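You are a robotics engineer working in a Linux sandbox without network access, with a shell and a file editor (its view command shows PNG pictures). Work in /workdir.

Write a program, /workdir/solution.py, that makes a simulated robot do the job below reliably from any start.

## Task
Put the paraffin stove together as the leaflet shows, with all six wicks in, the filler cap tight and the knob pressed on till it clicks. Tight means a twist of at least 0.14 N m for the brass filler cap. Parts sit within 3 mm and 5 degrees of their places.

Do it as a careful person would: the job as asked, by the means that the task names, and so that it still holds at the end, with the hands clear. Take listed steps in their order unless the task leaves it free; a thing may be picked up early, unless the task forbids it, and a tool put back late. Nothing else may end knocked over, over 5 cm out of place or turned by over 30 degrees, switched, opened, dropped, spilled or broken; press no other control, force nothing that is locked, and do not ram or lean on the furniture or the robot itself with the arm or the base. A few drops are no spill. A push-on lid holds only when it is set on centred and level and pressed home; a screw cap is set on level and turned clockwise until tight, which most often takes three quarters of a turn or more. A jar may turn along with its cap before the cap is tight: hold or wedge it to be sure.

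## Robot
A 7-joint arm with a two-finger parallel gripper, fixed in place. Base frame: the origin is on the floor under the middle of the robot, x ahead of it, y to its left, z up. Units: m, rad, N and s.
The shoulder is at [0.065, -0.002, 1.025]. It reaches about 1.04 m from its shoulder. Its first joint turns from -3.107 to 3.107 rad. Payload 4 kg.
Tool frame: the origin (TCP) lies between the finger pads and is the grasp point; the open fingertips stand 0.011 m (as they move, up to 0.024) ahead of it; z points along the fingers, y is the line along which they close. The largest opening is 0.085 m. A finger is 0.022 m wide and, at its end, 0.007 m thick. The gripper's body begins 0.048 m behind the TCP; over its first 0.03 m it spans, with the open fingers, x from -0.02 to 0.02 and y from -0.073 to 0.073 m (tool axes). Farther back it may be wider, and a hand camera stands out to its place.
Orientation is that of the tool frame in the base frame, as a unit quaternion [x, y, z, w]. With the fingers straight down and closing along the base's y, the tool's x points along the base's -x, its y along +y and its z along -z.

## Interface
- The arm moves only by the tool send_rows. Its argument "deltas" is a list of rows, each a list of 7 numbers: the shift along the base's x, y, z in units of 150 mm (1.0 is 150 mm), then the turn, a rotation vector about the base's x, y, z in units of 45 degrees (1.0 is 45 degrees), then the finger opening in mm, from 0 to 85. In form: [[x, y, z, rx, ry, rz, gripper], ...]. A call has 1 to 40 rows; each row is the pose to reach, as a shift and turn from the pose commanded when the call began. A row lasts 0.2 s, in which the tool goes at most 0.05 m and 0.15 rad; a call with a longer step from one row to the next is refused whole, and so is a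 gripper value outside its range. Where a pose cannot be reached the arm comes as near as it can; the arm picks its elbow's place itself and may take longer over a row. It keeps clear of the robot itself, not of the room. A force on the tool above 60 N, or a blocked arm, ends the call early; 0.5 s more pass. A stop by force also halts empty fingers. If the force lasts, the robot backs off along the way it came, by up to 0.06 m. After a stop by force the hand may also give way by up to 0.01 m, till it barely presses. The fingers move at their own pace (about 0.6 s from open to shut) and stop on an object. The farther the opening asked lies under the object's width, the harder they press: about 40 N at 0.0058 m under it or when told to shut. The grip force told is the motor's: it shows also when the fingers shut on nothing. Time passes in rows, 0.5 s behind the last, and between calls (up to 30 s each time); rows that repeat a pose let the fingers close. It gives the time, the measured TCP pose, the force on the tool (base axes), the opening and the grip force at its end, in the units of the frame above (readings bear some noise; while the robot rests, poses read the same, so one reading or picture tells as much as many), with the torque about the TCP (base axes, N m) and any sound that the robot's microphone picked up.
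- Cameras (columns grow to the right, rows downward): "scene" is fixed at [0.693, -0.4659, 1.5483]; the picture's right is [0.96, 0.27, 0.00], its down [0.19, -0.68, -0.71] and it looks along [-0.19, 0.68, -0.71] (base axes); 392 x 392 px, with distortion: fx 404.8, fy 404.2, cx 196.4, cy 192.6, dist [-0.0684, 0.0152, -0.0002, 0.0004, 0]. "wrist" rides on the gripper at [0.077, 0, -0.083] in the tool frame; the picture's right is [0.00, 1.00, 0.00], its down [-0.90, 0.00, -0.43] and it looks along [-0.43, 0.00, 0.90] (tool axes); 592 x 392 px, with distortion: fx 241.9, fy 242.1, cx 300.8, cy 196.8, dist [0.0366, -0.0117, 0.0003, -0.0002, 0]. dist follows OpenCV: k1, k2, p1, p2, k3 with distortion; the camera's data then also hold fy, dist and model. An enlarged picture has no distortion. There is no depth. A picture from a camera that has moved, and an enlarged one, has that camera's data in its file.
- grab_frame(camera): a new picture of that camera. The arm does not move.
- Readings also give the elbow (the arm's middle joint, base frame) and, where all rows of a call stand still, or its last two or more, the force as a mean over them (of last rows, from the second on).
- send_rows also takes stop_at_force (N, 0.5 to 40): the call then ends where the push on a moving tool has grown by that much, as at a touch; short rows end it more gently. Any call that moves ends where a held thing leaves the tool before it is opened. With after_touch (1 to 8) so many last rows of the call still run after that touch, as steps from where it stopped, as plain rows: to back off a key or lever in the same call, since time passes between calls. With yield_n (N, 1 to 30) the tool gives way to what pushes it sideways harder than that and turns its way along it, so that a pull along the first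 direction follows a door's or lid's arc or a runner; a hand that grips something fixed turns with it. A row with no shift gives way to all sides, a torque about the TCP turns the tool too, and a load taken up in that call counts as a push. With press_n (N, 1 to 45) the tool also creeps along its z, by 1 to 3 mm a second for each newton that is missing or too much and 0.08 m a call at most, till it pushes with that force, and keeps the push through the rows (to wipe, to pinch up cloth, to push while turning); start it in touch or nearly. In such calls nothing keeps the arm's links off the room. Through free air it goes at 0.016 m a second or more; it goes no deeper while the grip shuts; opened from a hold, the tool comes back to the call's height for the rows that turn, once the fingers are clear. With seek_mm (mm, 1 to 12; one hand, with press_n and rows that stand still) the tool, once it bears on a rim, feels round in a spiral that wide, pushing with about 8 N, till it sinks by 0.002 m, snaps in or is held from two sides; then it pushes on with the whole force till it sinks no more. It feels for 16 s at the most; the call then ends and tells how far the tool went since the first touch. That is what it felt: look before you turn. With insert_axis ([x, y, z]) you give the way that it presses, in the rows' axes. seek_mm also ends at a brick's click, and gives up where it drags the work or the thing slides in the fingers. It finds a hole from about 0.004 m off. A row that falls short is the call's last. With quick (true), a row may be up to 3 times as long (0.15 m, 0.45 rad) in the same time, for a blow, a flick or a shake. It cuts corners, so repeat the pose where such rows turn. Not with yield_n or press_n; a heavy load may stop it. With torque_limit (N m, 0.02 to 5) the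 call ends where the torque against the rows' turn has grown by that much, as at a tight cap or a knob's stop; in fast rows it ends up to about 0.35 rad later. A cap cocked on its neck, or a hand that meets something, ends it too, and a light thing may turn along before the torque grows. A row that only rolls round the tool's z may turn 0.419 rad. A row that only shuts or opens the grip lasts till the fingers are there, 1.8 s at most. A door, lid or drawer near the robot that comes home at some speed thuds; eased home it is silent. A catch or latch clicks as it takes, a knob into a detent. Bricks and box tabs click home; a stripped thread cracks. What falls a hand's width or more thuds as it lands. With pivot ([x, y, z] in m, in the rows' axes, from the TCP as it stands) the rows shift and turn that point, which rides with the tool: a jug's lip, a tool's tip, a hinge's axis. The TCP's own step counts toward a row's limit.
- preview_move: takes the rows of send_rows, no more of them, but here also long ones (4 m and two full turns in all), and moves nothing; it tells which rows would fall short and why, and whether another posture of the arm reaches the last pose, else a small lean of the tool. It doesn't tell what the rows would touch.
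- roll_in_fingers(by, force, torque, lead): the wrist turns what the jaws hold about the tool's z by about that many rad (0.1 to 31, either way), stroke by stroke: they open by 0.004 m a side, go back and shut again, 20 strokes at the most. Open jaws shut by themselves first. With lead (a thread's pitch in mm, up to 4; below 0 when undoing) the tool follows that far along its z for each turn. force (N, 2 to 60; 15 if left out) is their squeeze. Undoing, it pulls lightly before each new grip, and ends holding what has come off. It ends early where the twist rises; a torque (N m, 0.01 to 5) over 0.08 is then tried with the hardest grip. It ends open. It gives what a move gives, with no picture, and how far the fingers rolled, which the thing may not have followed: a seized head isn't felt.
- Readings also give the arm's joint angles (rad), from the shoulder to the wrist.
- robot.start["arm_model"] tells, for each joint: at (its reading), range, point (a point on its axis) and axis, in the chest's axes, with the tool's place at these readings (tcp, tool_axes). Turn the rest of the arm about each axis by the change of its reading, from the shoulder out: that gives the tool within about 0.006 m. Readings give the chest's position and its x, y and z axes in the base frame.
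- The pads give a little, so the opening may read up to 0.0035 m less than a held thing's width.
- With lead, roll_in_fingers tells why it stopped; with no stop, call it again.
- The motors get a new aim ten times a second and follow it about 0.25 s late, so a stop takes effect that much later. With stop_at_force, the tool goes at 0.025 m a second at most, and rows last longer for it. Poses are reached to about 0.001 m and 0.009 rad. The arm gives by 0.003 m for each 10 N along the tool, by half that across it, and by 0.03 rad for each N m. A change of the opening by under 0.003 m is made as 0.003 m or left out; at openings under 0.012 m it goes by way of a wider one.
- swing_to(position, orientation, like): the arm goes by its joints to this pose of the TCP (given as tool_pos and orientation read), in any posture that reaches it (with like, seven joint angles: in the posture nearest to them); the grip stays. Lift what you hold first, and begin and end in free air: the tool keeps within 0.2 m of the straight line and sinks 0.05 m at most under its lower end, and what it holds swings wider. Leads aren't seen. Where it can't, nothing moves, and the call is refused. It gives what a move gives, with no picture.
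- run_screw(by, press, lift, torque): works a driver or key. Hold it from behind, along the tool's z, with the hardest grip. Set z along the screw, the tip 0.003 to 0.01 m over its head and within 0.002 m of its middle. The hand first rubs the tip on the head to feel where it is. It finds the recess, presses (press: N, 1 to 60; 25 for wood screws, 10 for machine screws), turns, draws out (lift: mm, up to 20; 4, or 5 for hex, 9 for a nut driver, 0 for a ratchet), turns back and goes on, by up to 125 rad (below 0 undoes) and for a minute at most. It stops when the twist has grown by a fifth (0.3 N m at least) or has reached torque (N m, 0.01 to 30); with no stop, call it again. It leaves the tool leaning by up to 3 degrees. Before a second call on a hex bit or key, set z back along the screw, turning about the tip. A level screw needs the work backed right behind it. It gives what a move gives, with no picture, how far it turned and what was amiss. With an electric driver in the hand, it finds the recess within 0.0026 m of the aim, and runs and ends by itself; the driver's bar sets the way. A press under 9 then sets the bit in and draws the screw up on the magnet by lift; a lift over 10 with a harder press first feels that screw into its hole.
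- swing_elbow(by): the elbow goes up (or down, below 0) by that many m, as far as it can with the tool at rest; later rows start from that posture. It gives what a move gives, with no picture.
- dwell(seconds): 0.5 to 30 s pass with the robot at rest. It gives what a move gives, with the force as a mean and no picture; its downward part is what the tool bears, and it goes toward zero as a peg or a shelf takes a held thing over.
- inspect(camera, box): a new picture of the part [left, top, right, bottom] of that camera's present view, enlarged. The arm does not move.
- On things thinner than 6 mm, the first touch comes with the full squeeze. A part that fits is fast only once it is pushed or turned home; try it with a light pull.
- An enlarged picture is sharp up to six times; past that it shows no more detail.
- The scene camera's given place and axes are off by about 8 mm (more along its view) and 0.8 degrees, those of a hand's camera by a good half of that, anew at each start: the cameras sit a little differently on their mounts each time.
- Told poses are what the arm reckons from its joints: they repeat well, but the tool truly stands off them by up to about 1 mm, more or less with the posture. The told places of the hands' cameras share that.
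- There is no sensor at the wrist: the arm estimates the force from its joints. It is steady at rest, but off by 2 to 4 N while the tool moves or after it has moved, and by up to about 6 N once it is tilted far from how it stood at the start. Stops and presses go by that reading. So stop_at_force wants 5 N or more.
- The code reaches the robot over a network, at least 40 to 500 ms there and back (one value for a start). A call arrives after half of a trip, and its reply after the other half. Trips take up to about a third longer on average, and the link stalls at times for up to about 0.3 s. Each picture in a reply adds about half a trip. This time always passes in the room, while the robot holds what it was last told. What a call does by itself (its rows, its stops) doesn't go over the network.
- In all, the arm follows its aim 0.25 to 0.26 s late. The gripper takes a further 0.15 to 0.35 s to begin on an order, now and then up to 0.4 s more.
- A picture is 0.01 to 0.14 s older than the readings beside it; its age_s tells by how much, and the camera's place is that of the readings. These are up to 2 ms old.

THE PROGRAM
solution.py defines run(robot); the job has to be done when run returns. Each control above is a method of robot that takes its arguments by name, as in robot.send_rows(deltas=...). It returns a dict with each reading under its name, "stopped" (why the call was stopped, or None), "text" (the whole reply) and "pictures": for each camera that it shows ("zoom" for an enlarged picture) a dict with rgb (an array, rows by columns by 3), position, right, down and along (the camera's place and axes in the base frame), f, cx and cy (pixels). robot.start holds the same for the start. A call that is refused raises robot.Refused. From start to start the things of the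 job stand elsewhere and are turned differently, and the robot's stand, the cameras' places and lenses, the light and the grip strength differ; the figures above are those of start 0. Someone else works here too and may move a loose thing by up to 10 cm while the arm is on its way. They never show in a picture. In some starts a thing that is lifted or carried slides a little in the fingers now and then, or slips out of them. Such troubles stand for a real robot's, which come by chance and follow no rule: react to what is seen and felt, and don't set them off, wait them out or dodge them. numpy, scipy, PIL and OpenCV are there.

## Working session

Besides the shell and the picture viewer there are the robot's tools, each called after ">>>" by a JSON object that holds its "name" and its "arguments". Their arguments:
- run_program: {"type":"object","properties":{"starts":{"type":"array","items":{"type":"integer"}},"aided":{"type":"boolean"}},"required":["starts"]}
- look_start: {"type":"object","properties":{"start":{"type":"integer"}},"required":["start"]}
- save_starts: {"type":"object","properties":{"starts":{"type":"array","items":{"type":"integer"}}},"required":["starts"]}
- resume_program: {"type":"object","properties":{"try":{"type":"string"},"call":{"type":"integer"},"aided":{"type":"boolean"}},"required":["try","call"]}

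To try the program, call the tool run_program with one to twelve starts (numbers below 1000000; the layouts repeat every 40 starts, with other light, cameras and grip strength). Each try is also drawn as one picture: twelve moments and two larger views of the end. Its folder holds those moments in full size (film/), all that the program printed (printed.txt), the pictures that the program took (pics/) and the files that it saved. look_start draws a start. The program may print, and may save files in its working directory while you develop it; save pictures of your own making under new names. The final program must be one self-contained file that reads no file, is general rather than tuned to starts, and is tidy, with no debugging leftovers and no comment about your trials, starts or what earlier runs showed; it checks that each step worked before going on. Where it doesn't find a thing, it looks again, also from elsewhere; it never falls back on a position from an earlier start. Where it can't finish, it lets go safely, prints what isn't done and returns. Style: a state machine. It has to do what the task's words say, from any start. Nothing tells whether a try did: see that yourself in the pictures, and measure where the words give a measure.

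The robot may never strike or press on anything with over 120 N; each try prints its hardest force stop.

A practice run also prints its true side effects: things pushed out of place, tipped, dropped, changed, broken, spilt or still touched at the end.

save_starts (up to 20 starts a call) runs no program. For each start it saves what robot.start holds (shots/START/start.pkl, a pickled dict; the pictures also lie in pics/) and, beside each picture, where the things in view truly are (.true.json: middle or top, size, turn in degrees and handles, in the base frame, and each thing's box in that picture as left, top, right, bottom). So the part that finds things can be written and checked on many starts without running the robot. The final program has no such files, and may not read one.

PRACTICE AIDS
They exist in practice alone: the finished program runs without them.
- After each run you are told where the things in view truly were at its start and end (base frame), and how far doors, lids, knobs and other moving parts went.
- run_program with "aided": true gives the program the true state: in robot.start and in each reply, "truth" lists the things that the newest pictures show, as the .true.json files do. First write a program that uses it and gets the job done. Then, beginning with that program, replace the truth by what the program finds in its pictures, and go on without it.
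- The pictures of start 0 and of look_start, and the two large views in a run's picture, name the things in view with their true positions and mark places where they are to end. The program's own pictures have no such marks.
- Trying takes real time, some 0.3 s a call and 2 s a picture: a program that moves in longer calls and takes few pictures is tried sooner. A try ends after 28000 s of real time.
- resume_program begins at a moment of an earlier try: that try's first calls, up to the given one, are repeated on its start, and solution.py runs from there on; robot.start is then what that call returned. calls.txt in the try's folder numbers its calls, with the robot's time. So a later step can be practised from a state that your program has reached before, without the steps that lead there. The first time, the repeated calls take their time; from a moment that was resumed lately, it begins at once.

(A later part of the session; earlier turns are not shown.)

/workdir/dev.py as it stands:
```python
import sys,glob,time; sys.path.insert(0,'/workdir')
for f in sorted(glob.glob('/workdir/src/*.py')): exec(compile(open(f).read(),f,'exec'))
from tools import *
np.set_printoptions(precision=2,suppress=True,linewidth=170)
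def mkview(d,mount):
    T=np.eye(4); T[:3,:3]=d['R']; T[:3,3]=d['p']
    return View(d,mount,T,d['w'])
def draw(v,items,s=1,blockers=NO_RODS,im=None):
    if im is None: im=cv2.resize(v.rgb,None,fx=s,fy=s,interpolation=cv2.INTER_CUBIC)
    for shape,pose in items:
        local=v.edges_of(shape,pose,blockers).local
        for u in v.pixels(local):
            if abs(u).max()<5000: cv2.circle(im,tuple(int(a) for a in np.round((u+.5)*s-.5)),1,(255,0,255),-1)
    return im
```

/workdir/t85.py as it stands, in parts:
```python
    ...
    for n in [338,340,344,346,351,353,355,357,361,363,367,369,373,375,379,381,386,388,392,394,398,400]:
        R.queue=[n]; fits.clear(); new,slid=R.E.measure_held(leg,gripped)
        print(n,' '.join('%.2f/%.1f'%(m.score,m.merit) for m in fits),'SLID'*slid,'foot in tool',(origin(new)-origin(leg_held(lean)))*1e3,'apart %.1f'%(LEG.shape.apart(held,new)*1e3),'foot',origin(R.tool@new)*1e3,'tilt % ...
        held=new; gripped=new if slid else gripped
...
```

```bash
cd /workdir && cat src/g_eyes.py
```

```text
# ---------------------------------------------------------------- looking for things

SURE, CLEAR, LIKELY, STILL_THERE = 0.5, 0.4, 0.3, 0.2   # scores at which a match counts, by how wide the search was


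def search_step(kind):
    return float(np.clip(kind.shape.extent / 14, 2.5 * MM, 6 * MM))


def stances_of(kind, leaning):
    """The ways in which a thing rests on a bare table, or those in which it leans on something."""
    angle = 2 * search_step(kind) / kind.shape.extent
    tilts = np.multiply(kind.tilts, DEG)
    if leaning:
        tilts = [tilt for tilt in np.arange(angle, max(tilts.max(), 88 * DEG), angle)
                 if abs(tilts - tilt).min() > angle / 2]
    spins = np.arange(0, kind.symmetry, 8 * DEG) if kind.symmetry and not leaning else [0]
    return [turned(resting(kind.shape, direction * tilt), UP * turn, np.zeros(3))
            for tilt in tilts for direction in circle(int(2 * np.pi * np.sin(tilt) / angle) + 1) for turn in spins]


def levelled(kind, pose):
    """The pose at the tilt at which a thing rests on level ground, if there is such a tilt near its own."""
    for tilt in np.multiply(kind.tilts, DEG):
        if abs(tilt - tilt_of(pose)) < 15 * DEG:
            side = compass(bearing(axis(pose)) + np.pi / 2)
            return turned(pose, side * (tilt - tilt_of(pose)), apply(pose, kind.shape.middle))
    return None


def gleams(views, shape, pose):
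    """Whether the top of a standing thing is much brighter than the table round it."""
    rings = circle(16) * shape.extent * 0.3 + 2 * shape.middle, circle(16) * shape.extent * 1.2
    top, table = (np.concatenate([view.tones(view.shown(apply(pose, ring))) for view in views]) for ring in rings)
    return min(len(top), len(table)) > 0 and np.median(top) > 1.45 * np.median(table)


def notches(views, shape, pose):
    """How plainly a lying knob or cap shows the row of dark notches that runs round it near its closed end."""
    shares = [0]
    for view in views:
        out = circle(240)
        out = out[out @ unit(apply(inverse(pose), origin(view.camera))) > 0.6] * shape.rods[0, 8]
        rows = np.array([view.tones(apply(pose, out + UP * z * MM)) for z in np.arange(6, 14.1, 0.5)])
        shares += list((rows[-7:] < 0.6 * np.median(rows, 0)).mean(1)) if len(out) else []
    return max(shares)


def fullness(views, rack):
    """How plainly the holes of a rack at this pose hold wicks and legs."""
    return np.mean([max(best_match(views, kind.shape, [hole], grid(2 * MM, MM)).score for kind in (WICK, LEG))
                    for hole in rack_holes(rack)])


def by_its_holes(views, ring, blockers=NO_RODS):
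    """A match of the top ring at the turn that its three small holes tell."""
    spins = [ring.pose @ spin(angle) for angle in np.arange(0, RING.symmetry, DEG)]
    rough = best_match(views, RING.shape, spins, grid(MM, MM), MM, blockers)
    return clearest([ring, fit(views, RING.shape, rough.pose, (1, 1, 0.2, 0, 0, 1), blockers=blockers)])


def turn_matters(kind, pose):
    return bool(kind.symmetry) or np.sin(tilt_of(pose)) > 0.1


class Eyes:
    """Keeps the room up to date with the cameras."""

    def __init__(self, arm, room):
        self.arm, self.room = arm, room

    def cruise_over(self, tool):
        """Takes the empty hand to above a pose, keeping over things even if they have been shifted."""
        arm, room = self.arm, self.room
        columns = np.vstack([columns_over(room.rods()) + (0, 0, 0.07, 0), columns_over(room.clutter) + (0, 0, 0.01, 0)])
        arm.travel(route(arm.tool, tool, hand_balls(arm.opening), columns, room.table, 0.04))

    def look_at(self, point, distance, turn=0.0, slant=16 * DEG):
        tool = viewpoint(point, distance, azimuth_of(point) + turn, self.arm, self.room, slant)
        self.cruise_over(tool)
        if norm(origin(tool) - origin(self.arm.tool)) > 5 * MM:
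            self.arm.move(tool, step=0.02)

    def cells_round(self, centre, radius):
        """The squares of the table within reach and within this radius."""
        cells = grid(radius, CELL) + at_height(centre, self.room.table)
        return [cell for cell in cells
                if flat_distance(cell, centre) < radius + CELL / 2 and flat_distance(cell, SHOULDER) < 1.05]

    def sight_fingers(self):
        """Finds the open fingers in a picture, so that the camera's mount is known well close to the hand too."""
        arm, strips = self.arm, strips_shape()
        arm.set_opening(0.085)
        view = arm.photo()
        view.tool = None    # the fingers do not hide their own strips
        shifts, found = np.array(list(product(np.arange(-14, 14.1) * MM, repeat=3))), NO_MATCH
        for roll in (0, -DEG, DEG):
            pose = turned(arm.tool, axis(view.camera) * roll, origin(view.camera))
            inside, outside = (apply(pose, strips.edges[:, 0:3] + strips.edges[:, 6:9] * out) for out in (-MM, MM))
            contrast = sum(np.maximum(view.tones(a + shifts) - view.tones(b + shifts), 0)
                           for a, b in zip(inside, outside))
            found = clearest([found, fit([view], strips, moved(pose, shifts[contrast.argmax()]), (2, 2, 2, 1, 1, 1))])
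        if found.score > 0.57:
            _, points, planes, weights = sight(view, strips, found.pose, 0.5 * MM, NO_RODS)
            arm.mount.anchor = points, planes, 2 * weights

    # ---- the tank

    def green_places(self, view):
        """Where a picture shows large green things, the largest first."""
        green = COLOURS["green"](*cv2.split(view.smooth)).astype(np.uint8)
        green = cv2.morphologyEx(green, cv2.MORPH_CLOSE, np.ones((7, 7)))
        _, _, stats, centres = cv2.connectedComponentsWithStats(green)
        order = [k for k in np.argsort(-stats[:, cv2.CC_STAT_AREA]) if k and stats[k, cv2.CC_STAT_AREA] > 150]
        places = view.on_plane(centres[order], self.room.table + 0.06)
        return [place for place in places if 0.25 < flat_distance(place, SHOULDER) < 0.95][:3]

    def spot_tank(self):
        """Looks for the bare tank, at any height near the table's, among the green things in the wrist's view."""
        view = self.arm.photo()
        stances = [frame(UP * lift, UP * turn) for lift in (-0.025, 0, 0.025) for turn in turns_by(12 * DEG)]
        cells = [at_height(place, self.room.table) for place in self.green_places(view)]
        for rough in scan([view], TANK.shape, stances, cells, 3 * MM, 2):
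            close = self.arm.photo(apply(rough.pose, TANK.shape.skin), 0.02)
            found = self.apparent_tank(close, rough.pose, (0, 120, 240))
            if found.score > 0.45:
                return found.pose
        return None

    def apparent_tank(self, view, pose, turns=(0,)):
        """The pose at which the tank appears in one picture, whatever the error of the camera's mount."""
        poses = [moved(pose, UP * lift * MM) @ spin((turn + trim) * DEG)
                 for lift in (-12, -6, 0, 6, 12) for turn in turns for trim in (-4, 0, 4)]
        rough = best_match([view], TANK.shape, poses, grid(0.021, 1.5 * MM), 1.5 * MM)
        return fit([view], TANK.shape, rough.pose, (5, 5, 8, 1, 1, 3), reaches=(2, 1.5, 1, 0.6))

    def calibrate(self):
        """Sees the tank from several sides, and so learns the camera's mount and the table's height."""
        room, views, apparent = self.room, [], []
        self.sight_fingers()
        for turn, distance, slant in ((0, 0.3, 48), (75, 0.26, 40), (0, 0.2, 0), (-75, 0.26, 40)):
            self.look_at(apply(room.tank.pose, UP * DECK * MM), distance, turn * DEG, slant * DEG)
            views.append(self.arm.photo(room.tank.skin, 0.012))
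            apparent.append(self.apparent_tank(views[-1], room.tank.pose).pose)
        level = frame(origin(apparent[0]), UP * yaw(apparent[0]))
        found = fit(views, TANK.shape, level, (20, 20, 20, 0.05, 0.05, 3), apparent=apparent)
        if min(match([view], TANK.shape, found.pose).score for view in views) < 0.5:
            self.arm.mount.offset, self.arm.mount.anchor = np.eye(4), None
            return False
        room.tank.pose, room.table = found.pose, found.pose[2, 3]
        self.balance_colours(views)
        return True

    def balance_colours(self, views):
        """Learns the camera's colour cast from the grey table round the tank."""
        tank = self.room.tank
        ring = origin(tank.pose) + circle(60) * 0.135
        self.arm.mount.balance(np.median(np.vstack([view.colours(view.shown(ring, tank.rods)) for view in views]), 0))

    def stove_near(self, pose, views, reach):
        """The best match of the tank, with all that sits on it, near a pose."""
        room = self.room
        blockers = room.rods(without=[room.tank, *room.seated()])
        found = settle(views, room.stove(), pose, reach, 6 * DEG, blockers)
        if room.seated(RING):
            return found
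        seated = [place_rods(found.pose @ inverse(room.tank.pose), part.rods) for part in room.seated()]
        bare = fit(views, TANK.shape, found.pose, (0.7, 0.7, 0.2, 0, 0, 0.5), blockers=np.vstack([blockers, *seated]),
                   reaches=(0.8, 0.5))
        return found._replace(pose=bare.pose)

    def measure_stove(self, spot=None):
        """Finds the tank again from where the hand is, with a closer look at a spot. Tells whether it is in view."""
        arm, room = self.arm, self.room
        views = [arm.photo(room.tank.skin, 0.01)] + ([] if spot is None else [arm.photo([spot], 0.04)])
        found = self.stove_near(room.tank.pose, views, 8 * MM)
        if found.score < LIKELY:
            view = arm.photo()
            stances = [spin(yaw(room.tank.pose) + turn * DEG) for turn in range(-42, 43, 6)]
            cells, blockers = self.cells_round(room.tank.middle, CELL), room.rods(without=[room.tank, *room.seated()])
            rough = scan([view], room.stove(), stances, cells, 3 * MM, 4, blockers=blockers)
            other = best_of(self.stove_near(candidate.pose, [view], 5 * MM) for candidate in rough)
            if norm(origin(other.pose) - origin(found.pose)) > 6 * MM:
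                other = self.stove_near(other.pose, [arm.photo(apply(other.pose, TANK.shape.skin), 0.01)], 5 * MM)
                found = other if other.score > found.score else found
        if found.score > 0.16:
            room.relocate(room.tank, frame(at_height(origin(found.pose), room.table), UP * yaw(found.pose)))
        return found.score > 0.16

    def find_stove(self):
        """Takes the empty hand over the stove and measures it, from other sides too if need be."""
        for turn, distance, slant in ((0, 0.3, 24), (60, 0.36, 32), (-60, 0.36, 32)):
            self.look_at(apply(self.room.tank.pose, UP * DECK * MM), distance, turn * DEG, slant * DEG)
            if self.measure_stove():
                return
        raise Trouble("the tank is not to be seen")

    # ---- the loose parts

    def find_standing(self, thing, views, cells, among_clutter=False):
        """The pose of a thing that stands upright on the table in one of these cells, or None."""
        kind, room = thing.kind, self.room
        stances = [spin(turn) for turn in np.arange(0, kind.symmetry or 1e-6, 10 * DEG)]
        turn, step = (6 * DEG, 5 * MM) if kind.symmetry else (0, 2.5 * MM)
        rough = [other.pose for other in scan(views, kind.shape, stances, cells, step, 20)
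                 if room.stands_apart(thing, other.pose, 6 * MM)
                 and (not among_clutter or room.is_cluttered(origin(other.pose)))]
        found = [settle(views, kind.shape, pose, 8 * MM, turn) for pose in rough[:8]]
        if kind is RACK:
            found = [rack._replace(score=np.sqrt(max(2.2 * rack.score * fullness(views, rack.pose), 0)))
                     for rack in found]
        if kind is INNER:   # the leaflet shows a dark sleeve; a bright one of the same size is not the stove's
            found = [other for other in found if not gleams(views, kind.shape, other.pose)]
        best = clearest(other for other in found if room.stands_apart(thing, other.pose))
        if kind is RING and best.score > LIKELY:
            best = by_its_holes(views, best)
        return moved(best.pose, UP * (room.table - best.pose[2, 3])) if best.score > CLEAR else None

    def check_rack(self, views, cells):
        """Searches for the rack once more. If it turns out to be elsewhere, what it seemed to hold is forgotten."""
        room, rack = self.room, self.room.rack
        pose = self.find_standing(rack, views, cells)
        if pose is not None and RACK.shape.apart(pose, rack.pose) > 0.012:
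            rack.pose = pose
            for part in room.parts:
                if part.base is rack:
                    part.pose = part.base = None

    def read_rack(self, turn):
        """Sees which holes of the rack hold legs and which wicks."""
        room, rack = self.room, self.room.rack
        across = wrap(yaw(rack.pose) + np.pi / 2 - azimuth_of(rack.middle), np.pi)
        self.look_at(apply(rack.pose, UP * 0.04), 0.3, across + turn)
        views = [self.arm.photo(np.vstack([rack.skin, rack.skin + UP * 0.13]), 0.005)]
        room.relocate(rack, settle(views, RACK.shape, rack.pose, 8 * MM, 4 * DEG).pose)
        for kind in (LEG, WICK):
            found = [settle(views, kind.shape, hole, 3 * MM, blockers=room.rods()) for hole in room.empty_holes()]
            wanted = [part for part in room.loose(kind) if part.pose is None]
            for part, best in zip(wanted, sorted(found, key=lambda other: -other.score)):
                if best.score > 0.18:
                    part.pose, part.base = best.pose, rack

    def follow_rack(self):
        """Measures the rack again, and takes along what stands in it. Tells whether it has been moved."""
        room, rack = self.room, self.room.rack
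        self.look_at(rack.middle, 0.36)
        views, before = [self.arm.photo([rack.middle], 0.22)], rack.pose
        stances = [spin(yaw(before) + turn * DEG) for turn in range(-40, 41, 8)]
        rough = scan(views, RACK.shape, stances, self.cells_round(rack.middle, CELL), 5 * MM, 3)
        found = clearest(settle(views, RACK.shape, other.pose, 8 * MM, 6 * DEG) for other in rough)
        if found.score > LIKELY and RACK.shape.apart(found.pose, before) > 6 * MM:
            room.relocate(rack, found.pose)
        return rack.pose is not before

    def table_places(self, offsets):
        """Places on the table, given by how far they lie to the left of the tank and beyond it; and the way beyond."""
        tank = origin(self.room.tank.pose)
        beyond = yaw(self.room.tank.pose) + np.pi / 2
        beyond = beyond if abs(wrap(beyond - azimuth_of(tank))) < 40 * DEG else azimuth_of(tank)
        return [tank + compass(beyond + np.pi / 2) * left + compass(beyond) * ahead for left, ahead in offsets], beyond

    def overview(self, shift=(0, 0)):
        """Wide and close pictures of the table on both sides of the tank, and the cells that the close ones show."""
        arm, room = self.arm, self.room
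        places, beyond = self.table_places(np.add([(0.33, 0.1), (0.1, 0.02), (-0.18, 0.07), (-0.4, 0.02)], shift))
        wide, close = [], []
        for place in places:
            self.look_at(place, 0.44, beyond - azimuth_of(place))
            wide.append(arm.photo())
            close += [arm.photo([place + compass(beyond) * depth], 0.17) for depth in (-0.12, 0.08)]
        return wide, close, [cell for cell in self.cells_round(room.tank.middle, 0.7)
                             if any(view.holds(view.project(cell), -40) for view in close)]

    def survey(self, round_number):
        """Looks over the table for all that is missing; each round from other places."""
        room = self.room
        wide, close, cells = self.overview(((0, 0), (0.1, -0.08), (-0.1, 0.06))[round_number % 3])
        unread = any(part.pose is None for part in room.loose(WICK) + room.loose(LEG))
        if unread and room.rack.pose is not None:
            self.check_rack(close, cells)
        for thing in sorted([*room.loose(), room.rack], key=lambda other: -other.shape.extent):
            if thing.pose is None and thing.kind not in (WICK, LEG):
                thing.pose = self.find_standing(thing, close, cells)
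        if unread and room.rack.pose is not None:
            self.read_rack((0, 40, -40)[round_number % 3] * DEG)
        room.map_clutter(wide)

    def look_round(self, place, margin, spread):
        """Pictures of a place from above and from two sides."""
        views = []
        for turn, slant in ((spread, 40), (0, 12), (-spread, 40)):
            self.look_at(place, 0.3, turn * DEG, slant * DEG)
            views.append(self.arm.photo([place], margin))
        return views

    def refine(self, part, views, poses, place, reach):
        """Matches of a part that lies about as in one of these poses, or in a nest within reach of a place."""
        kind, shape, step, blockers = part.kind, part.shape, search_step(part.kind), self.room.rods()
        found = []
        for nest in self.room.nests_for(kind):
            if flat_distance(origin(nest), place) < reach:
                upright = settle(views, shape, nest, 2 * MM, 2 * DEG * bool(kind.symmetry), blockers)
                leaning = hunt(views, shape, nest, (1.5, 1.5, 0, 9, 9, 0), nest, blockers).pose
                found += [upright._replace(size=1.1 * upright.size),
                          fit(views, shape, leaning, (1, 1, 0.2, 2, 2, 0), blockers=blockers)]
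        for pose in poses:
            askew = polish(views, shape, pose, step, np.arange(0, kind.symmetry or 1e-6, 4 * DEG), blockers)
            level = levelled(kind, askew.pose)
            loose = [askew._replace(size=0.9 * askew.size)]
            if level is not None:
                level = moved(level, UP * self.room.ground().lifts(shape.underside(level, 3 * MM))[0])
                loose.append(settle(views, shape, level, 2 * step, 4 * DEG * turn_matters(kind, level), blockers))
            found += [other for other in loose if self.room.has_space_for(part, other.pose)]
        return found

    def locate(self, part, views, place, examined):
        """Poses near a place in which a part may lie, whatever it lies on; the clearest first."""
        shape, step, ground, found = part.shape, search_step(part.kind), self.room.ground(), []
        for leaning in (False, True):
            rough = scan(views, shape, stances_of(part.kind, leaning), self.cells_round(place, CELL), step, 10, ground)
            found += self.refine(part, views, [other.pose for other in rough], place, 0 if leaning else 0.18)
            distinct = []
            for other in sorted(found, key=lambda other: -other.merit):
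                taken = examined + [apply(better.pose, shape.middle) for better in distinct]
                if other.score > STILL_THERE and all(norm(apply(other.pose, shape.middle) - at) > 0.02 for at in taken):
                    distinct.append(other)
            if any(other.score > part.kind.sure for other in distinct):
                break
        return [other.pose for other in sorted(distinct, key=lambda other: -other.score)]

    def confirm(self, part, pose):
        """The best match, in close pictures, of a part that seems to lie at a pose or the other way round."""
        shape, place = part.shape, apply(pose, part.shape.middle)
        views = self.look_round(place, 1.1 * shape.extent + 0.015, 55)
        flips = [shape.flipped(pose) @ frame(UP * shift * shape.extent / 6) for shift in (-1, 0, 1)]
        found = [best_of(self.refine(part, views, [start], place, 0.02))
                 for start in [pose] + flips * (not part.kind.reversible)]
        best = clearest(found)
        if part.kind in (KNOB, CAP) and best.score > LIKELY and np.sin(tilt_of(best.pose)) > 0.7:
            ways = best.pose, shape.flipped(best.pose)
            return best._replace(pose=max(ways, key=lambda way: notches(views, shape, way)))
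        if part.kind is RING and best.score > LIKELY:
            return by_its_holes(views, best, self.room.rods())
        return best

    def find_among_clutter(self, part):
        """Whether a part stands among what was taken for clutter. If so, the clutter is mapped anew."""
        wide, close, cells = self.overview()
        pose = self.find_standing(part, close, cells, among_clutter=True)
        found = NO_MATCH if pose is None else self.confirm(part, pose)
        if found.score > SURE:
            part.pose = found.pose
            self.room.map_clutter(wide)
        return found.score > SURE

    def search(self, part, phantoms):
        """Looks for a part where it was last seen, then all over the table. Tells whether it has been found.

        Phantoms are places where it seemed to be but was not. Till there is one, a fair match near its last place
        is worth a try, unless it lies among the clutter.
        """
        room, sure, examined, best, near = self.room, part.kind.sure, [], NO_MATCH, []
        places, _ = self.table_places(product((-0.42, -0.21, 0, 0.21, 0.42), (-0.1, 0.11)))
        if part.last_seen is not None:
            near = [at_height(part.last_seen, room.table)] * 2
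            places.sort(key=lambda place: norm(place - near[0]))
        for number, place in enumerate(near + places):
            if best.score > sure:
                break
            if number == len(near):
                if best.score > CLEAR and not phantoms and not room.is_cluttered(apply(best.pose, part.shape.middle)):
                    break
                if part.kind not in (WICK, LEG) and self.find_among_clutter(part):
                    return True
            if 0.25 < flat_distance(place, SHOULDER) < 0.95:
                place = place + UP * (0.06 if flat_distance(place, room.tank.middle) < 0.12 else 0.02)
                views = self.look_round(place, 0.14, 30 if number == 1 else 75)
                for pose in self.locate(part, views, place, examined)[:3]:
                    if best.score < sure:
                        examined.append(apply(pose, part.shape.middle))
                        found = self.confirm(part, pose)
                        if found.score > sure or all(norm(examined[-1] - at) > 0.04 for at in phantoms):
                            best = clearest([best, found])
        part.pose = best.pose if best.score > CLEAR else None
        return part.pose is not None

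    def measure_loose(self, part):
        """Measures a loose part near its last place. Tells whether it is there, as far as the hand's shade lets."""
        views = [self.arm.photo(part.skin, 0.012)]
        turn = 4 * DEG * turn_matters(part.kind, part.pose)
        found = settle(views, part.shape, part.pose, 8 * MM, turn, self.room.rods(without=[part]))
        if found.score > STILL_THERE:
            part.pose = found.pose
        return found.score > STILL_THERE or views[0].rgb.mean() < 18

    def measure_held(self, part, gripped):
        """The pose in the tool's frame of a part that was gripped so, and whether it has slid in the fingers since."""
        arm, shape = self.arm, part.shape
        pose = arm.tool @ gripped
        pads = arm.tool @ frame(UP * (fingertip(arm.width) - GRIP_DEPTH), (0, -pitch_of(arm.tool), 0))
        views = [arm.photo(apply(pose, shape.skin), 0.014)]
        steady, rocked = (fit(views, shape, start, (0.7, 0.4, 0.2, 1.5, 2, 1.5), pads)
                          for start in (pose, hunt(views, shape, pose, (0, 0, 0, 4, 3, 6), pads).pose))
        farthest = 4.5 * MM if max(steady.score, rocked.score) > 0.55 else np.inf
        steady = rocked if rocked.merit > 1.15 * steady.merit + 1 else steady
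        starts = [turned(moved(pose, -UP * drop * MM), pads[:3, 1] * angle * DEG, origin(pads))
                  for angle, drop in product(range(-28, 29, 14), (0, 12, 28))]
        slid = [hunt(views, shape, start, (2.5, 0, 8, 9, 8, 6), pads) for start in starts]
        slid = [other for other in slid if other.score > STILL_THERE
                and norm(apply(other.pose @ inverse(pose), origin(pads)) - origin(pads)) < farthest
                and between_pads(apply(inverse(arm.tool) @ other.pose, shape.surface(3 * MM)), arm.width).any()]
        slid = best_of(fit(views, shape, other.pose, (0.8, 0.6, 2, 1.5, 3, 1.5), pads)
                       for other in sorted(slid, key=lambda other: -other.merit)[:3])
        return inverse(arm.tool) @ (slid if slid.beats(steady) else steady).pose, slid.beats(steady)

    def measure_seated(self, part, play_up=0.2):
        """The best match of a part that should lie on its seat, but may have got caught over it."""
        views, blockers = [self.arm.photo(part.skin, 0.01)], self.room.rods(without=[part])
        shape, turn = part.shape, 2 * bool(part.kind.symmetry)
        rough = match(views, shape, part.pose, grid(4 * MM, MM), MM, blockers)
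        home = fit(views, shape, rough.pose, (1, 1, play_up, 1, 1, turn), blockers=blockers)
        rough = hunt(views, shape, moved(part.pose, UP * 6 * MM), (4, 4, 7, 7, 7, 2 * turn), part.pose, blockers)
        caught = fit(views, shape, rough.pose, (1, 1, 1, 1, 1, turn), blockers=blockers)
        return caught if caught.beats(home) and home.score < SURE else home
```

```bash
cd /workdir && sed -i "s/'SLID'\*slid/'SLID'*int(slid)/" t85.py && timeout 550 python t85.py; cat runs/035_start32/printed.txt
```

```text
pitch 24.9959574491795
338 0.00/-0.7 0.00/-0.0  foot in tool [-87.81  72.6  113.82] apart 165.0 foot [512.66 484.32 798.11] tilt 14.9
340 0.00/-0.0 0.00/-0.0  foot in tool [-100.61 -166.04  -47.96] apart 298.1 foot [445.77 526.15 938.51] tilt 0.1
344 0.50/25.5 0.50/25.5 0.64/35.4 0.61/34.3 0.57/31.9  foot in tool [ 0.1   0.25 -0.16] apart 204.7 foot [641.74 486.06 938.89] tilt 0.4
346 0.11/0.3 0.24/9.0 0.46/25.6 0.44/17.7 0.36/14.0 SLID foot in tool [24.2   8.83 -0.3 ] apart 26.6 foot [658.37 491.43 949.56] tilt 10.6
351 0.49/27.4 0.44/23.6 0.61/34.0 0.61/34.8 0.60/33.8  foot in tool [24.16  7.9  -0.07] apart 1.0 foot [657.88 492.23 949.55] tilt 10.6
353 0.47/26.1 0.47/25.4 0.60/33.4 0.58/33.1 0.53/27.5  foot in tool [24.4   8.17 -0.22] apart 0.4 foot [658.17 492.12 949.79] tilt 10.7
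355 0.49/27.7 0.49/27.7 0.62/35.5 0.62/34.2 0.63/34.9  foot in tool [24.    8.21 -0.34] apart 0.4 foot [657.87 491.83 949.72] tilt 10.5
357 0.14/2.6 0.28/10.8 0.44/21.7 0.44/22.0 0.36/17.9 SLID foot in tool [ 7.65  0.47 -1.56] apart 18.4 foot [647.92 490.79 943.43] tilt 4.8
361 0.43/21.4 0.43/21.4 0.57/30.1 0.42/25.7 0.43/17.5  foot in tool [ 7.61  0.33 -1.47] apart 0.2 foot [647.7  490.9  943.43] tilt 4.8
363 0.31/14.4 0.31/14.3 0.48/28.9 0.58/35.0 0.50/26.9 SLID foot in tool [ 6.91  0.82 19.55] apart 21.4 foot [648.2  491.47 923.2 ] tilt 4.4
367 0.56/32.6 0.56/32.6 0.53/31.4 0.50/28.6 0.49/26.7  foot in tool [ 6.89  0.83 19.53] apart 0.1 foot [648.32 491.42 923.2 ] tilt 4.4
369 0.44/22.8 0.51/28.9 0.46/27.4 0.50/28.9 0.61/33.9  foot in tool [ 0.58  0.   18.4 ] apart 6.9 foot [648.76 492.22 923.25] tilt 4.7
373 0.49/27.8 0.53/29.4 0.61/34.0 0.46/25.7 0.41/23.0  foot in tool [ 5.79  0.15 18.98] apart 5.7 foot [652.32 495.45 924.75] tilt 6.6
375 0.15/3.7 0.22/8.2 0.50/21.2 0.46/18.3 0.28/12.9 SLID foot in tool [-40.33 -12.68 -27.29] apart 67.5 foot [595.52 455.62 945.78] tilt 20.5
379 0.50/21.3 0.49/20.2 0.51/26.2 0.51/25.9 0.25/9.2  foot in tool [-39.72 -12.56 -26.77] apart 0.8 foot [596.26 456.09 945.49] tilt 20.2
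381 0.13/1.2 0.20/4.1 0.57/32.6 0.57/33.3 0.56/31.1 SLID foot in tool [ 0.34 -0.18 18.24] apart 63.0 foot [647.81 492.46 922.69] tilt 4.6
386 0.52/29.7 0.54/30.2 0.64/35.2 0.49/27.6 0.46/27.1  foot in tool [-0.02 -0.29 18.08] apart 0.4 foot [647.44 492.3  922.67] tilt 4.4
388 0.55/32.5 0.54/31.6 0.53/27.8 0.38/19.1 0.26/10.6  foot in tool [ 5.95  1.   19.2 ] apart 6.6 foot [647.75 491.98 922.65] tilt 4.3
392 0.52/31.1 0.55/32.7 0.57/33.8 0.57/33.9 0.49/26.3  foot in tool [ 3.47  1.17 20.88] apart 3.3 foot [646.91 490.83 921.51] tilt 3.8
394 0.48/25.7 0.54/31.5 0.55/30.8 0.55/30.8 0.59/33.7  foot in tool [ 0.78 -0.33 18.12] apart 4.2 foot [647.5  492.38 922.94] tilt 4.3
398 0.54/31.4 0.60/35.9 0.60/34.5 0.52/30.6 0.50/26.0  foot in tool [ 0.53 -0.4  18.41] apart 0.6 foot [647.4  492.34 922.67] tilt 4.3
400 0.19/5.7 0.21/7.5 0.39/15.7 0.33/15.6 0.47/19.3 SLID foot in tool [-21.42 -29.84 -14.31] apart 49.9 foot [597.22 485.91 942.43] tilt 15.9
Not done: leg, leg, leg, top ring, pan support
```

```bash
cd /workdir && sed -n 325,410p runs/035_start32/calls.txt | cut -c1-200; ls runs/035_start32/pics | grep png | tail -70 | tr '\n' ' '
```

```text
325 569.5 s send_rows
326 569.7 s inspect
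327 571.6 s send_rows
328 571.8 s inspect
329 572.6 s inspect
330 572.8 s inspect
331 574.6 s send_rows
332 574.7 s inspect
333 576.5 s send_rows
334 576.7 s inspect
335 577.4 s inspect
336 577.6 s inspect
337 579.4 s send_rows
338 579.5 s inspect
339 581.3 s send_rows
340 581.5 s inspect
341 582.2 s inspect
342 582.5 s inspect
343 584.2 s send_rows
344 584.4 s inspect
345 586.2 s send_rows
346 586.4 s inspect
347 587.0 s inspect
348 587.3 s inspect
349 589.1 s send_rows
350 589.3 s inspect
351 591.2 s send_rows
352 591.4 s inspect
353 592.2 s inspect
354 592.4 s inspect
355 594.2 s send_rows
356 594.4 s inspect
357 596.5 s send_rows
358 596.6 s inspect
359 597.4 s inspect
360 597.6 s inspect
361 599.5 s send_rows
362 599.6 s inspect
363 601.6 s send_rows
364 601.7 s inspect
365 602.5 s inspect
366 602.7 s inspect
367 604.5 s send_rows
368 604.7 s inspect
369 606.6 s send_rows
370 606.8 s inspect
371 607.5 s inspect
372 607.7 s inspect
373 609.5 s send_rows
374 609.7 s inspect
375 611.5 s send_rows
376 611.6 s inspect
377 612.4 s inspect
378 612.6 s inspect
379 614.4 s send_rows
380 614.5 s inspect
381 616.3 s send_rows
382 616.5 s inspect
383 617.2 s inspect
384 617.5 s inspect
385 619.3 s send_rows
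386 619.5 s inspect
387 621.5 s send_rows
388 621.6 s inspect
389 622.4 s inspect
390 622.7 s inspect
391 630.6 s send_rows
392 632.2 s send_rows
393 633.5 s send_rows
394 635.3 s send_rows
395 638.4 s send_rows
307_zoom.png 309_zoom.png 315_zoom.png 317_zoom.png 318_zoom.png 319_zoom.png 321_zoom.png 322_zoom.png 323_zoom.png 328_zoom.png 331_zoom.png 333_zoom.png 338_zoom.png 340_zoom.png 341_zoom.png 342_zoom.png 344_zoom.png 346_zoom.png 348_zoom.png 349_zoom.png 351_zoom.png 353_zoom.png 355_zoom.png 357_zoom.png 358_zoom.png 359_zoom.png 361_zoom.png 363_zoom.png 364_zoom.png 365_zoom.png 367_zoom.png 369_zoom.png 370_zoom.png 371_zoom.png 373_zoom.png 375_zoom.png 376_zoom.png 377_zoom.png 379_zoom.png 381_zoom.png 382_zoom.png 383_zoom.png 386_zoom.png 388_zoom.png 389_zoom.png 390_zoom.png 392_zoom.png 394_zoom.png 395_zoom.png 396_zoom.png 398_zoom.png 400_zoom.png 401_zoom.png 402_zoom.png 404_zoom.png 406_zoom.png 407_zoom.png 408_zoom.png 410_zoom.png 412_zoom.png 413_zoom.png 414_zoom.png 416_zoom.png 418_zoom.png 419_zoom.png 420_zoom.png 422_zoom.png 425_zoom.png 426_zoom.png 427_zoom.png 
```

View /workdir/tmp/show.png

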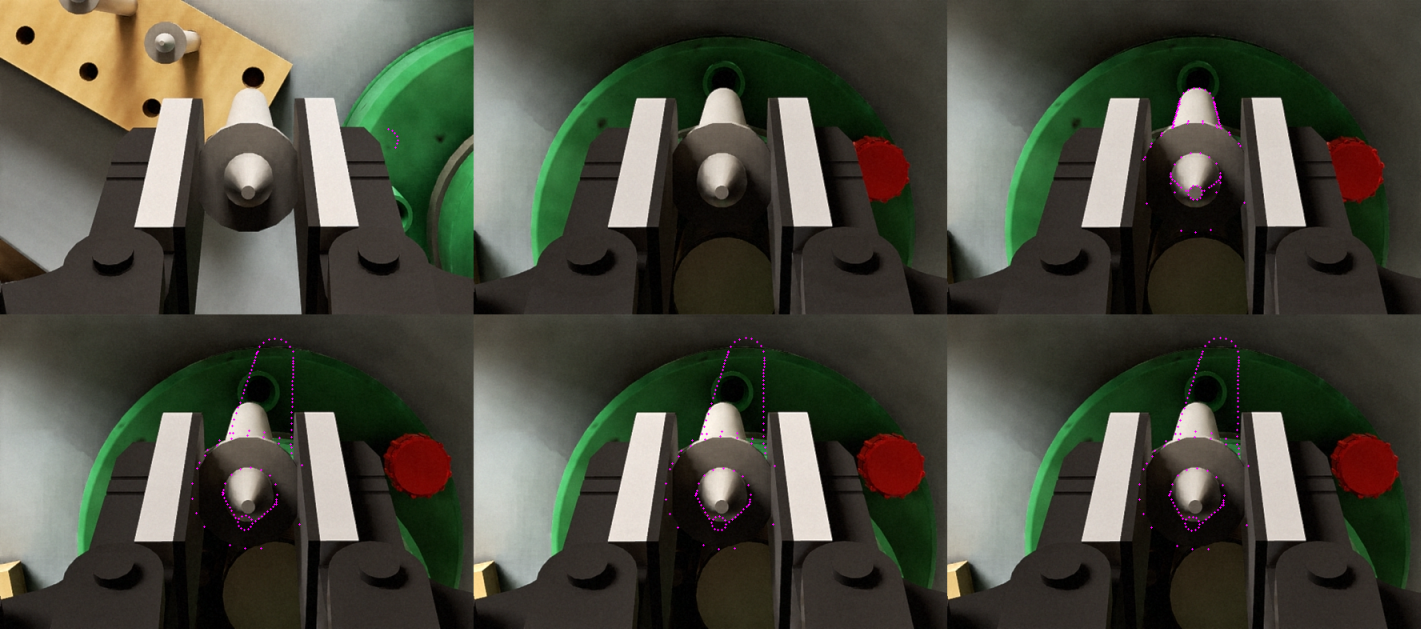

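```bash
cd /workdir && sed -i "s/R.queue=\[n\]; fits.clear();/R.queue=[n]; R.tool=R.view(n).tool; fits.clear();/" t85.py && timeout 550 python t85.py
```

```text
pitch 24.9959574491795
338 0.49/24.6 0.50/25.6 0.53/30.0 0.56/29.5 0.55/29.2  foot in tool [0.02 0.34 0.02] apart 0.3 foot [446.11 526.12 938.5 ] tilt 0.1
340 0.50/25.1 0.50/25.8 0.62/34.6 0.60/33.2 0.63/35.2  foot in tool [0.02 0.23 0.01] apart 0.1 foot [641.87 485.9  938.89] tilt 0.4
344 0.50/25.4 0.50/25.5 0.62/34.6 0.62/34.9 0.54/30.6  foot in tool [0.01 0.24 0.01] apart 0.0 foot [641.73 486.06 938.7 ] tilt 0.4
346 0.51/25.7 0.52/26.7 0.61/33.2 0.61/33.5 0.48/28.1  foot in tool [-0.04  0.21 -0.02] apart 0.1 foot [636.25 484.18 938.61] tilt 1.5
351 0.51/25.9 0.51/25.9 0.62/33.9 0.54/30.7 0.62/35.4  foot in tool [-0.04  0.21 -0.02] apart 0.0 foot [636.3  484.23 938.81] tilt 1.5
353 0.52/26.2 0.52/26.3 0.61/34.2 0.61/33.9 0.58/31.8  foot in tool [-0.04  0.22 -0.02] apart 0.0 foot [636.31 484.21 938.81] tilt 1.5
355 0.51/26.2 0.51/26.1 0.54/32.0 0.62/35.8 0.54/30.8  foot in tool [-0.03  0.22 -0.02] apart 0.0 foot [636.32 484.22 938.81] tilt 1.5
357 0.50/24.9 0.50/25.6 0.59/32.2 0.57/32.1 0.64/34.8  foot in tool [0.   0.23 0.  ] apart 0.0 foot [643.24 486.61 938.77] tilt 0.4
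361 0.51/25.7 0.51/25.6 0.61/32.8 0.61/32.6 0.48/27.9  foot in tool [0.   0.23 0.  ] apart 0.0 foot [643.13 486.62 938.87] tilt 0.4
363 0.52/26.4 0.52/26.4 0.57/33.9 0.51/29.4 0.52/28.7  foot in tool [-0.02  0.22  0.  ] apart 0.0 foot [637.41 482.77 938.65] tilt 2.7
367 0.51/25.9 0.51/25.9 0.54/29.9 0.54/29.7 0.51/26.2  foot in tool [-0.01  0.23  0.  ] apart 0.0 foot [637.55 482.73 938.63] tilt 2.6
369 0.50/25.3 0.52/26.7 0.51/29.3 0.65/35.7 0.64/34.8  foot in tool [0.01 0.24 0.  ] apart 0.0 foot [642.82 486.38 939.67] tilt 0.5
373 0.51/25.9 0.52/27.1 0.65/35.3 0.63/34.8 0.64/35.0  foot in tool [0.01 0.23 0.  ] apart 0.0 foot [642.71 486.29 939.48] tilt 0.5
375 0.52/26.2 0.52/27.1 0.58/31.6 0.60/33.3 0.51/26.5  foot in tool [-0.03  0.24 -0.02] apart 0.1 foot [638.3  481.31 939.05] tilt 1.4
379 0.52/26.4 0.52/26.4 0.61/33.4 0.58/32.5 0.51/26.4  foot in tool [-0.03  0.24 -0.02] apart 0.0 foot [638.42 481.29 938.95] tilt 1.4
381 0.51/25.7 0.52/27.0 0.64/35.0 0.63/35.0 0.49/27.4  foot in tool [ 0.    0.22 -0.  ] apart 0.0 foot [642.17 486.7  939.06] tilt 0.5
386 0.52/26.6 0.51/26.5 0.63/34.8 0.63/35.8 0.47/26.0  foot in tool [0.   0.22 0.  ] apart 0.0 foot [642.17 486.73 939.06] tilt 0.5
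388 0.51/26.0 0.52/26.3 0.56/30.8 0.57/31.6 0.51/26.6  foot in tool [-0.02  0.22  0.  ] apart 0.0 foot [638.45 483.02 938.07] tilt 2.4
392 0.51/25.7 0.51/25.6 0.59/33.6 0.60/33.5 0.46/24.4  foot in tool [-0.02  0.23  0.  ] apart 0.0 foot [638.58 483.21 939.44] tilt 2.3
394 0.50/25.3 0.51/26.2 0.64/35.4 0.64/35.6 0.64/35.7  foot in tool [0.01 0.23 0.01] apart 0.0 foot [641.87 486.3  939.08] tilt 0.4
398 0.50/25.5 0.52/26.9 0.64/35.3 0.51/30.2 0.63/34.6  foot in tool [0.01 0.23 0.  ] apart 0.0 foot [641.89 486.29 939.18] tilt 0.4
400 0.52/26.5 0.52/27.1 0.54/31.6 0.60/33.9 0.61/34.8  foot in tool [-0.03  0.23 -0.01] apart 0.0 foot [636.46 481.85 939.2 ] tilt 1.1
```

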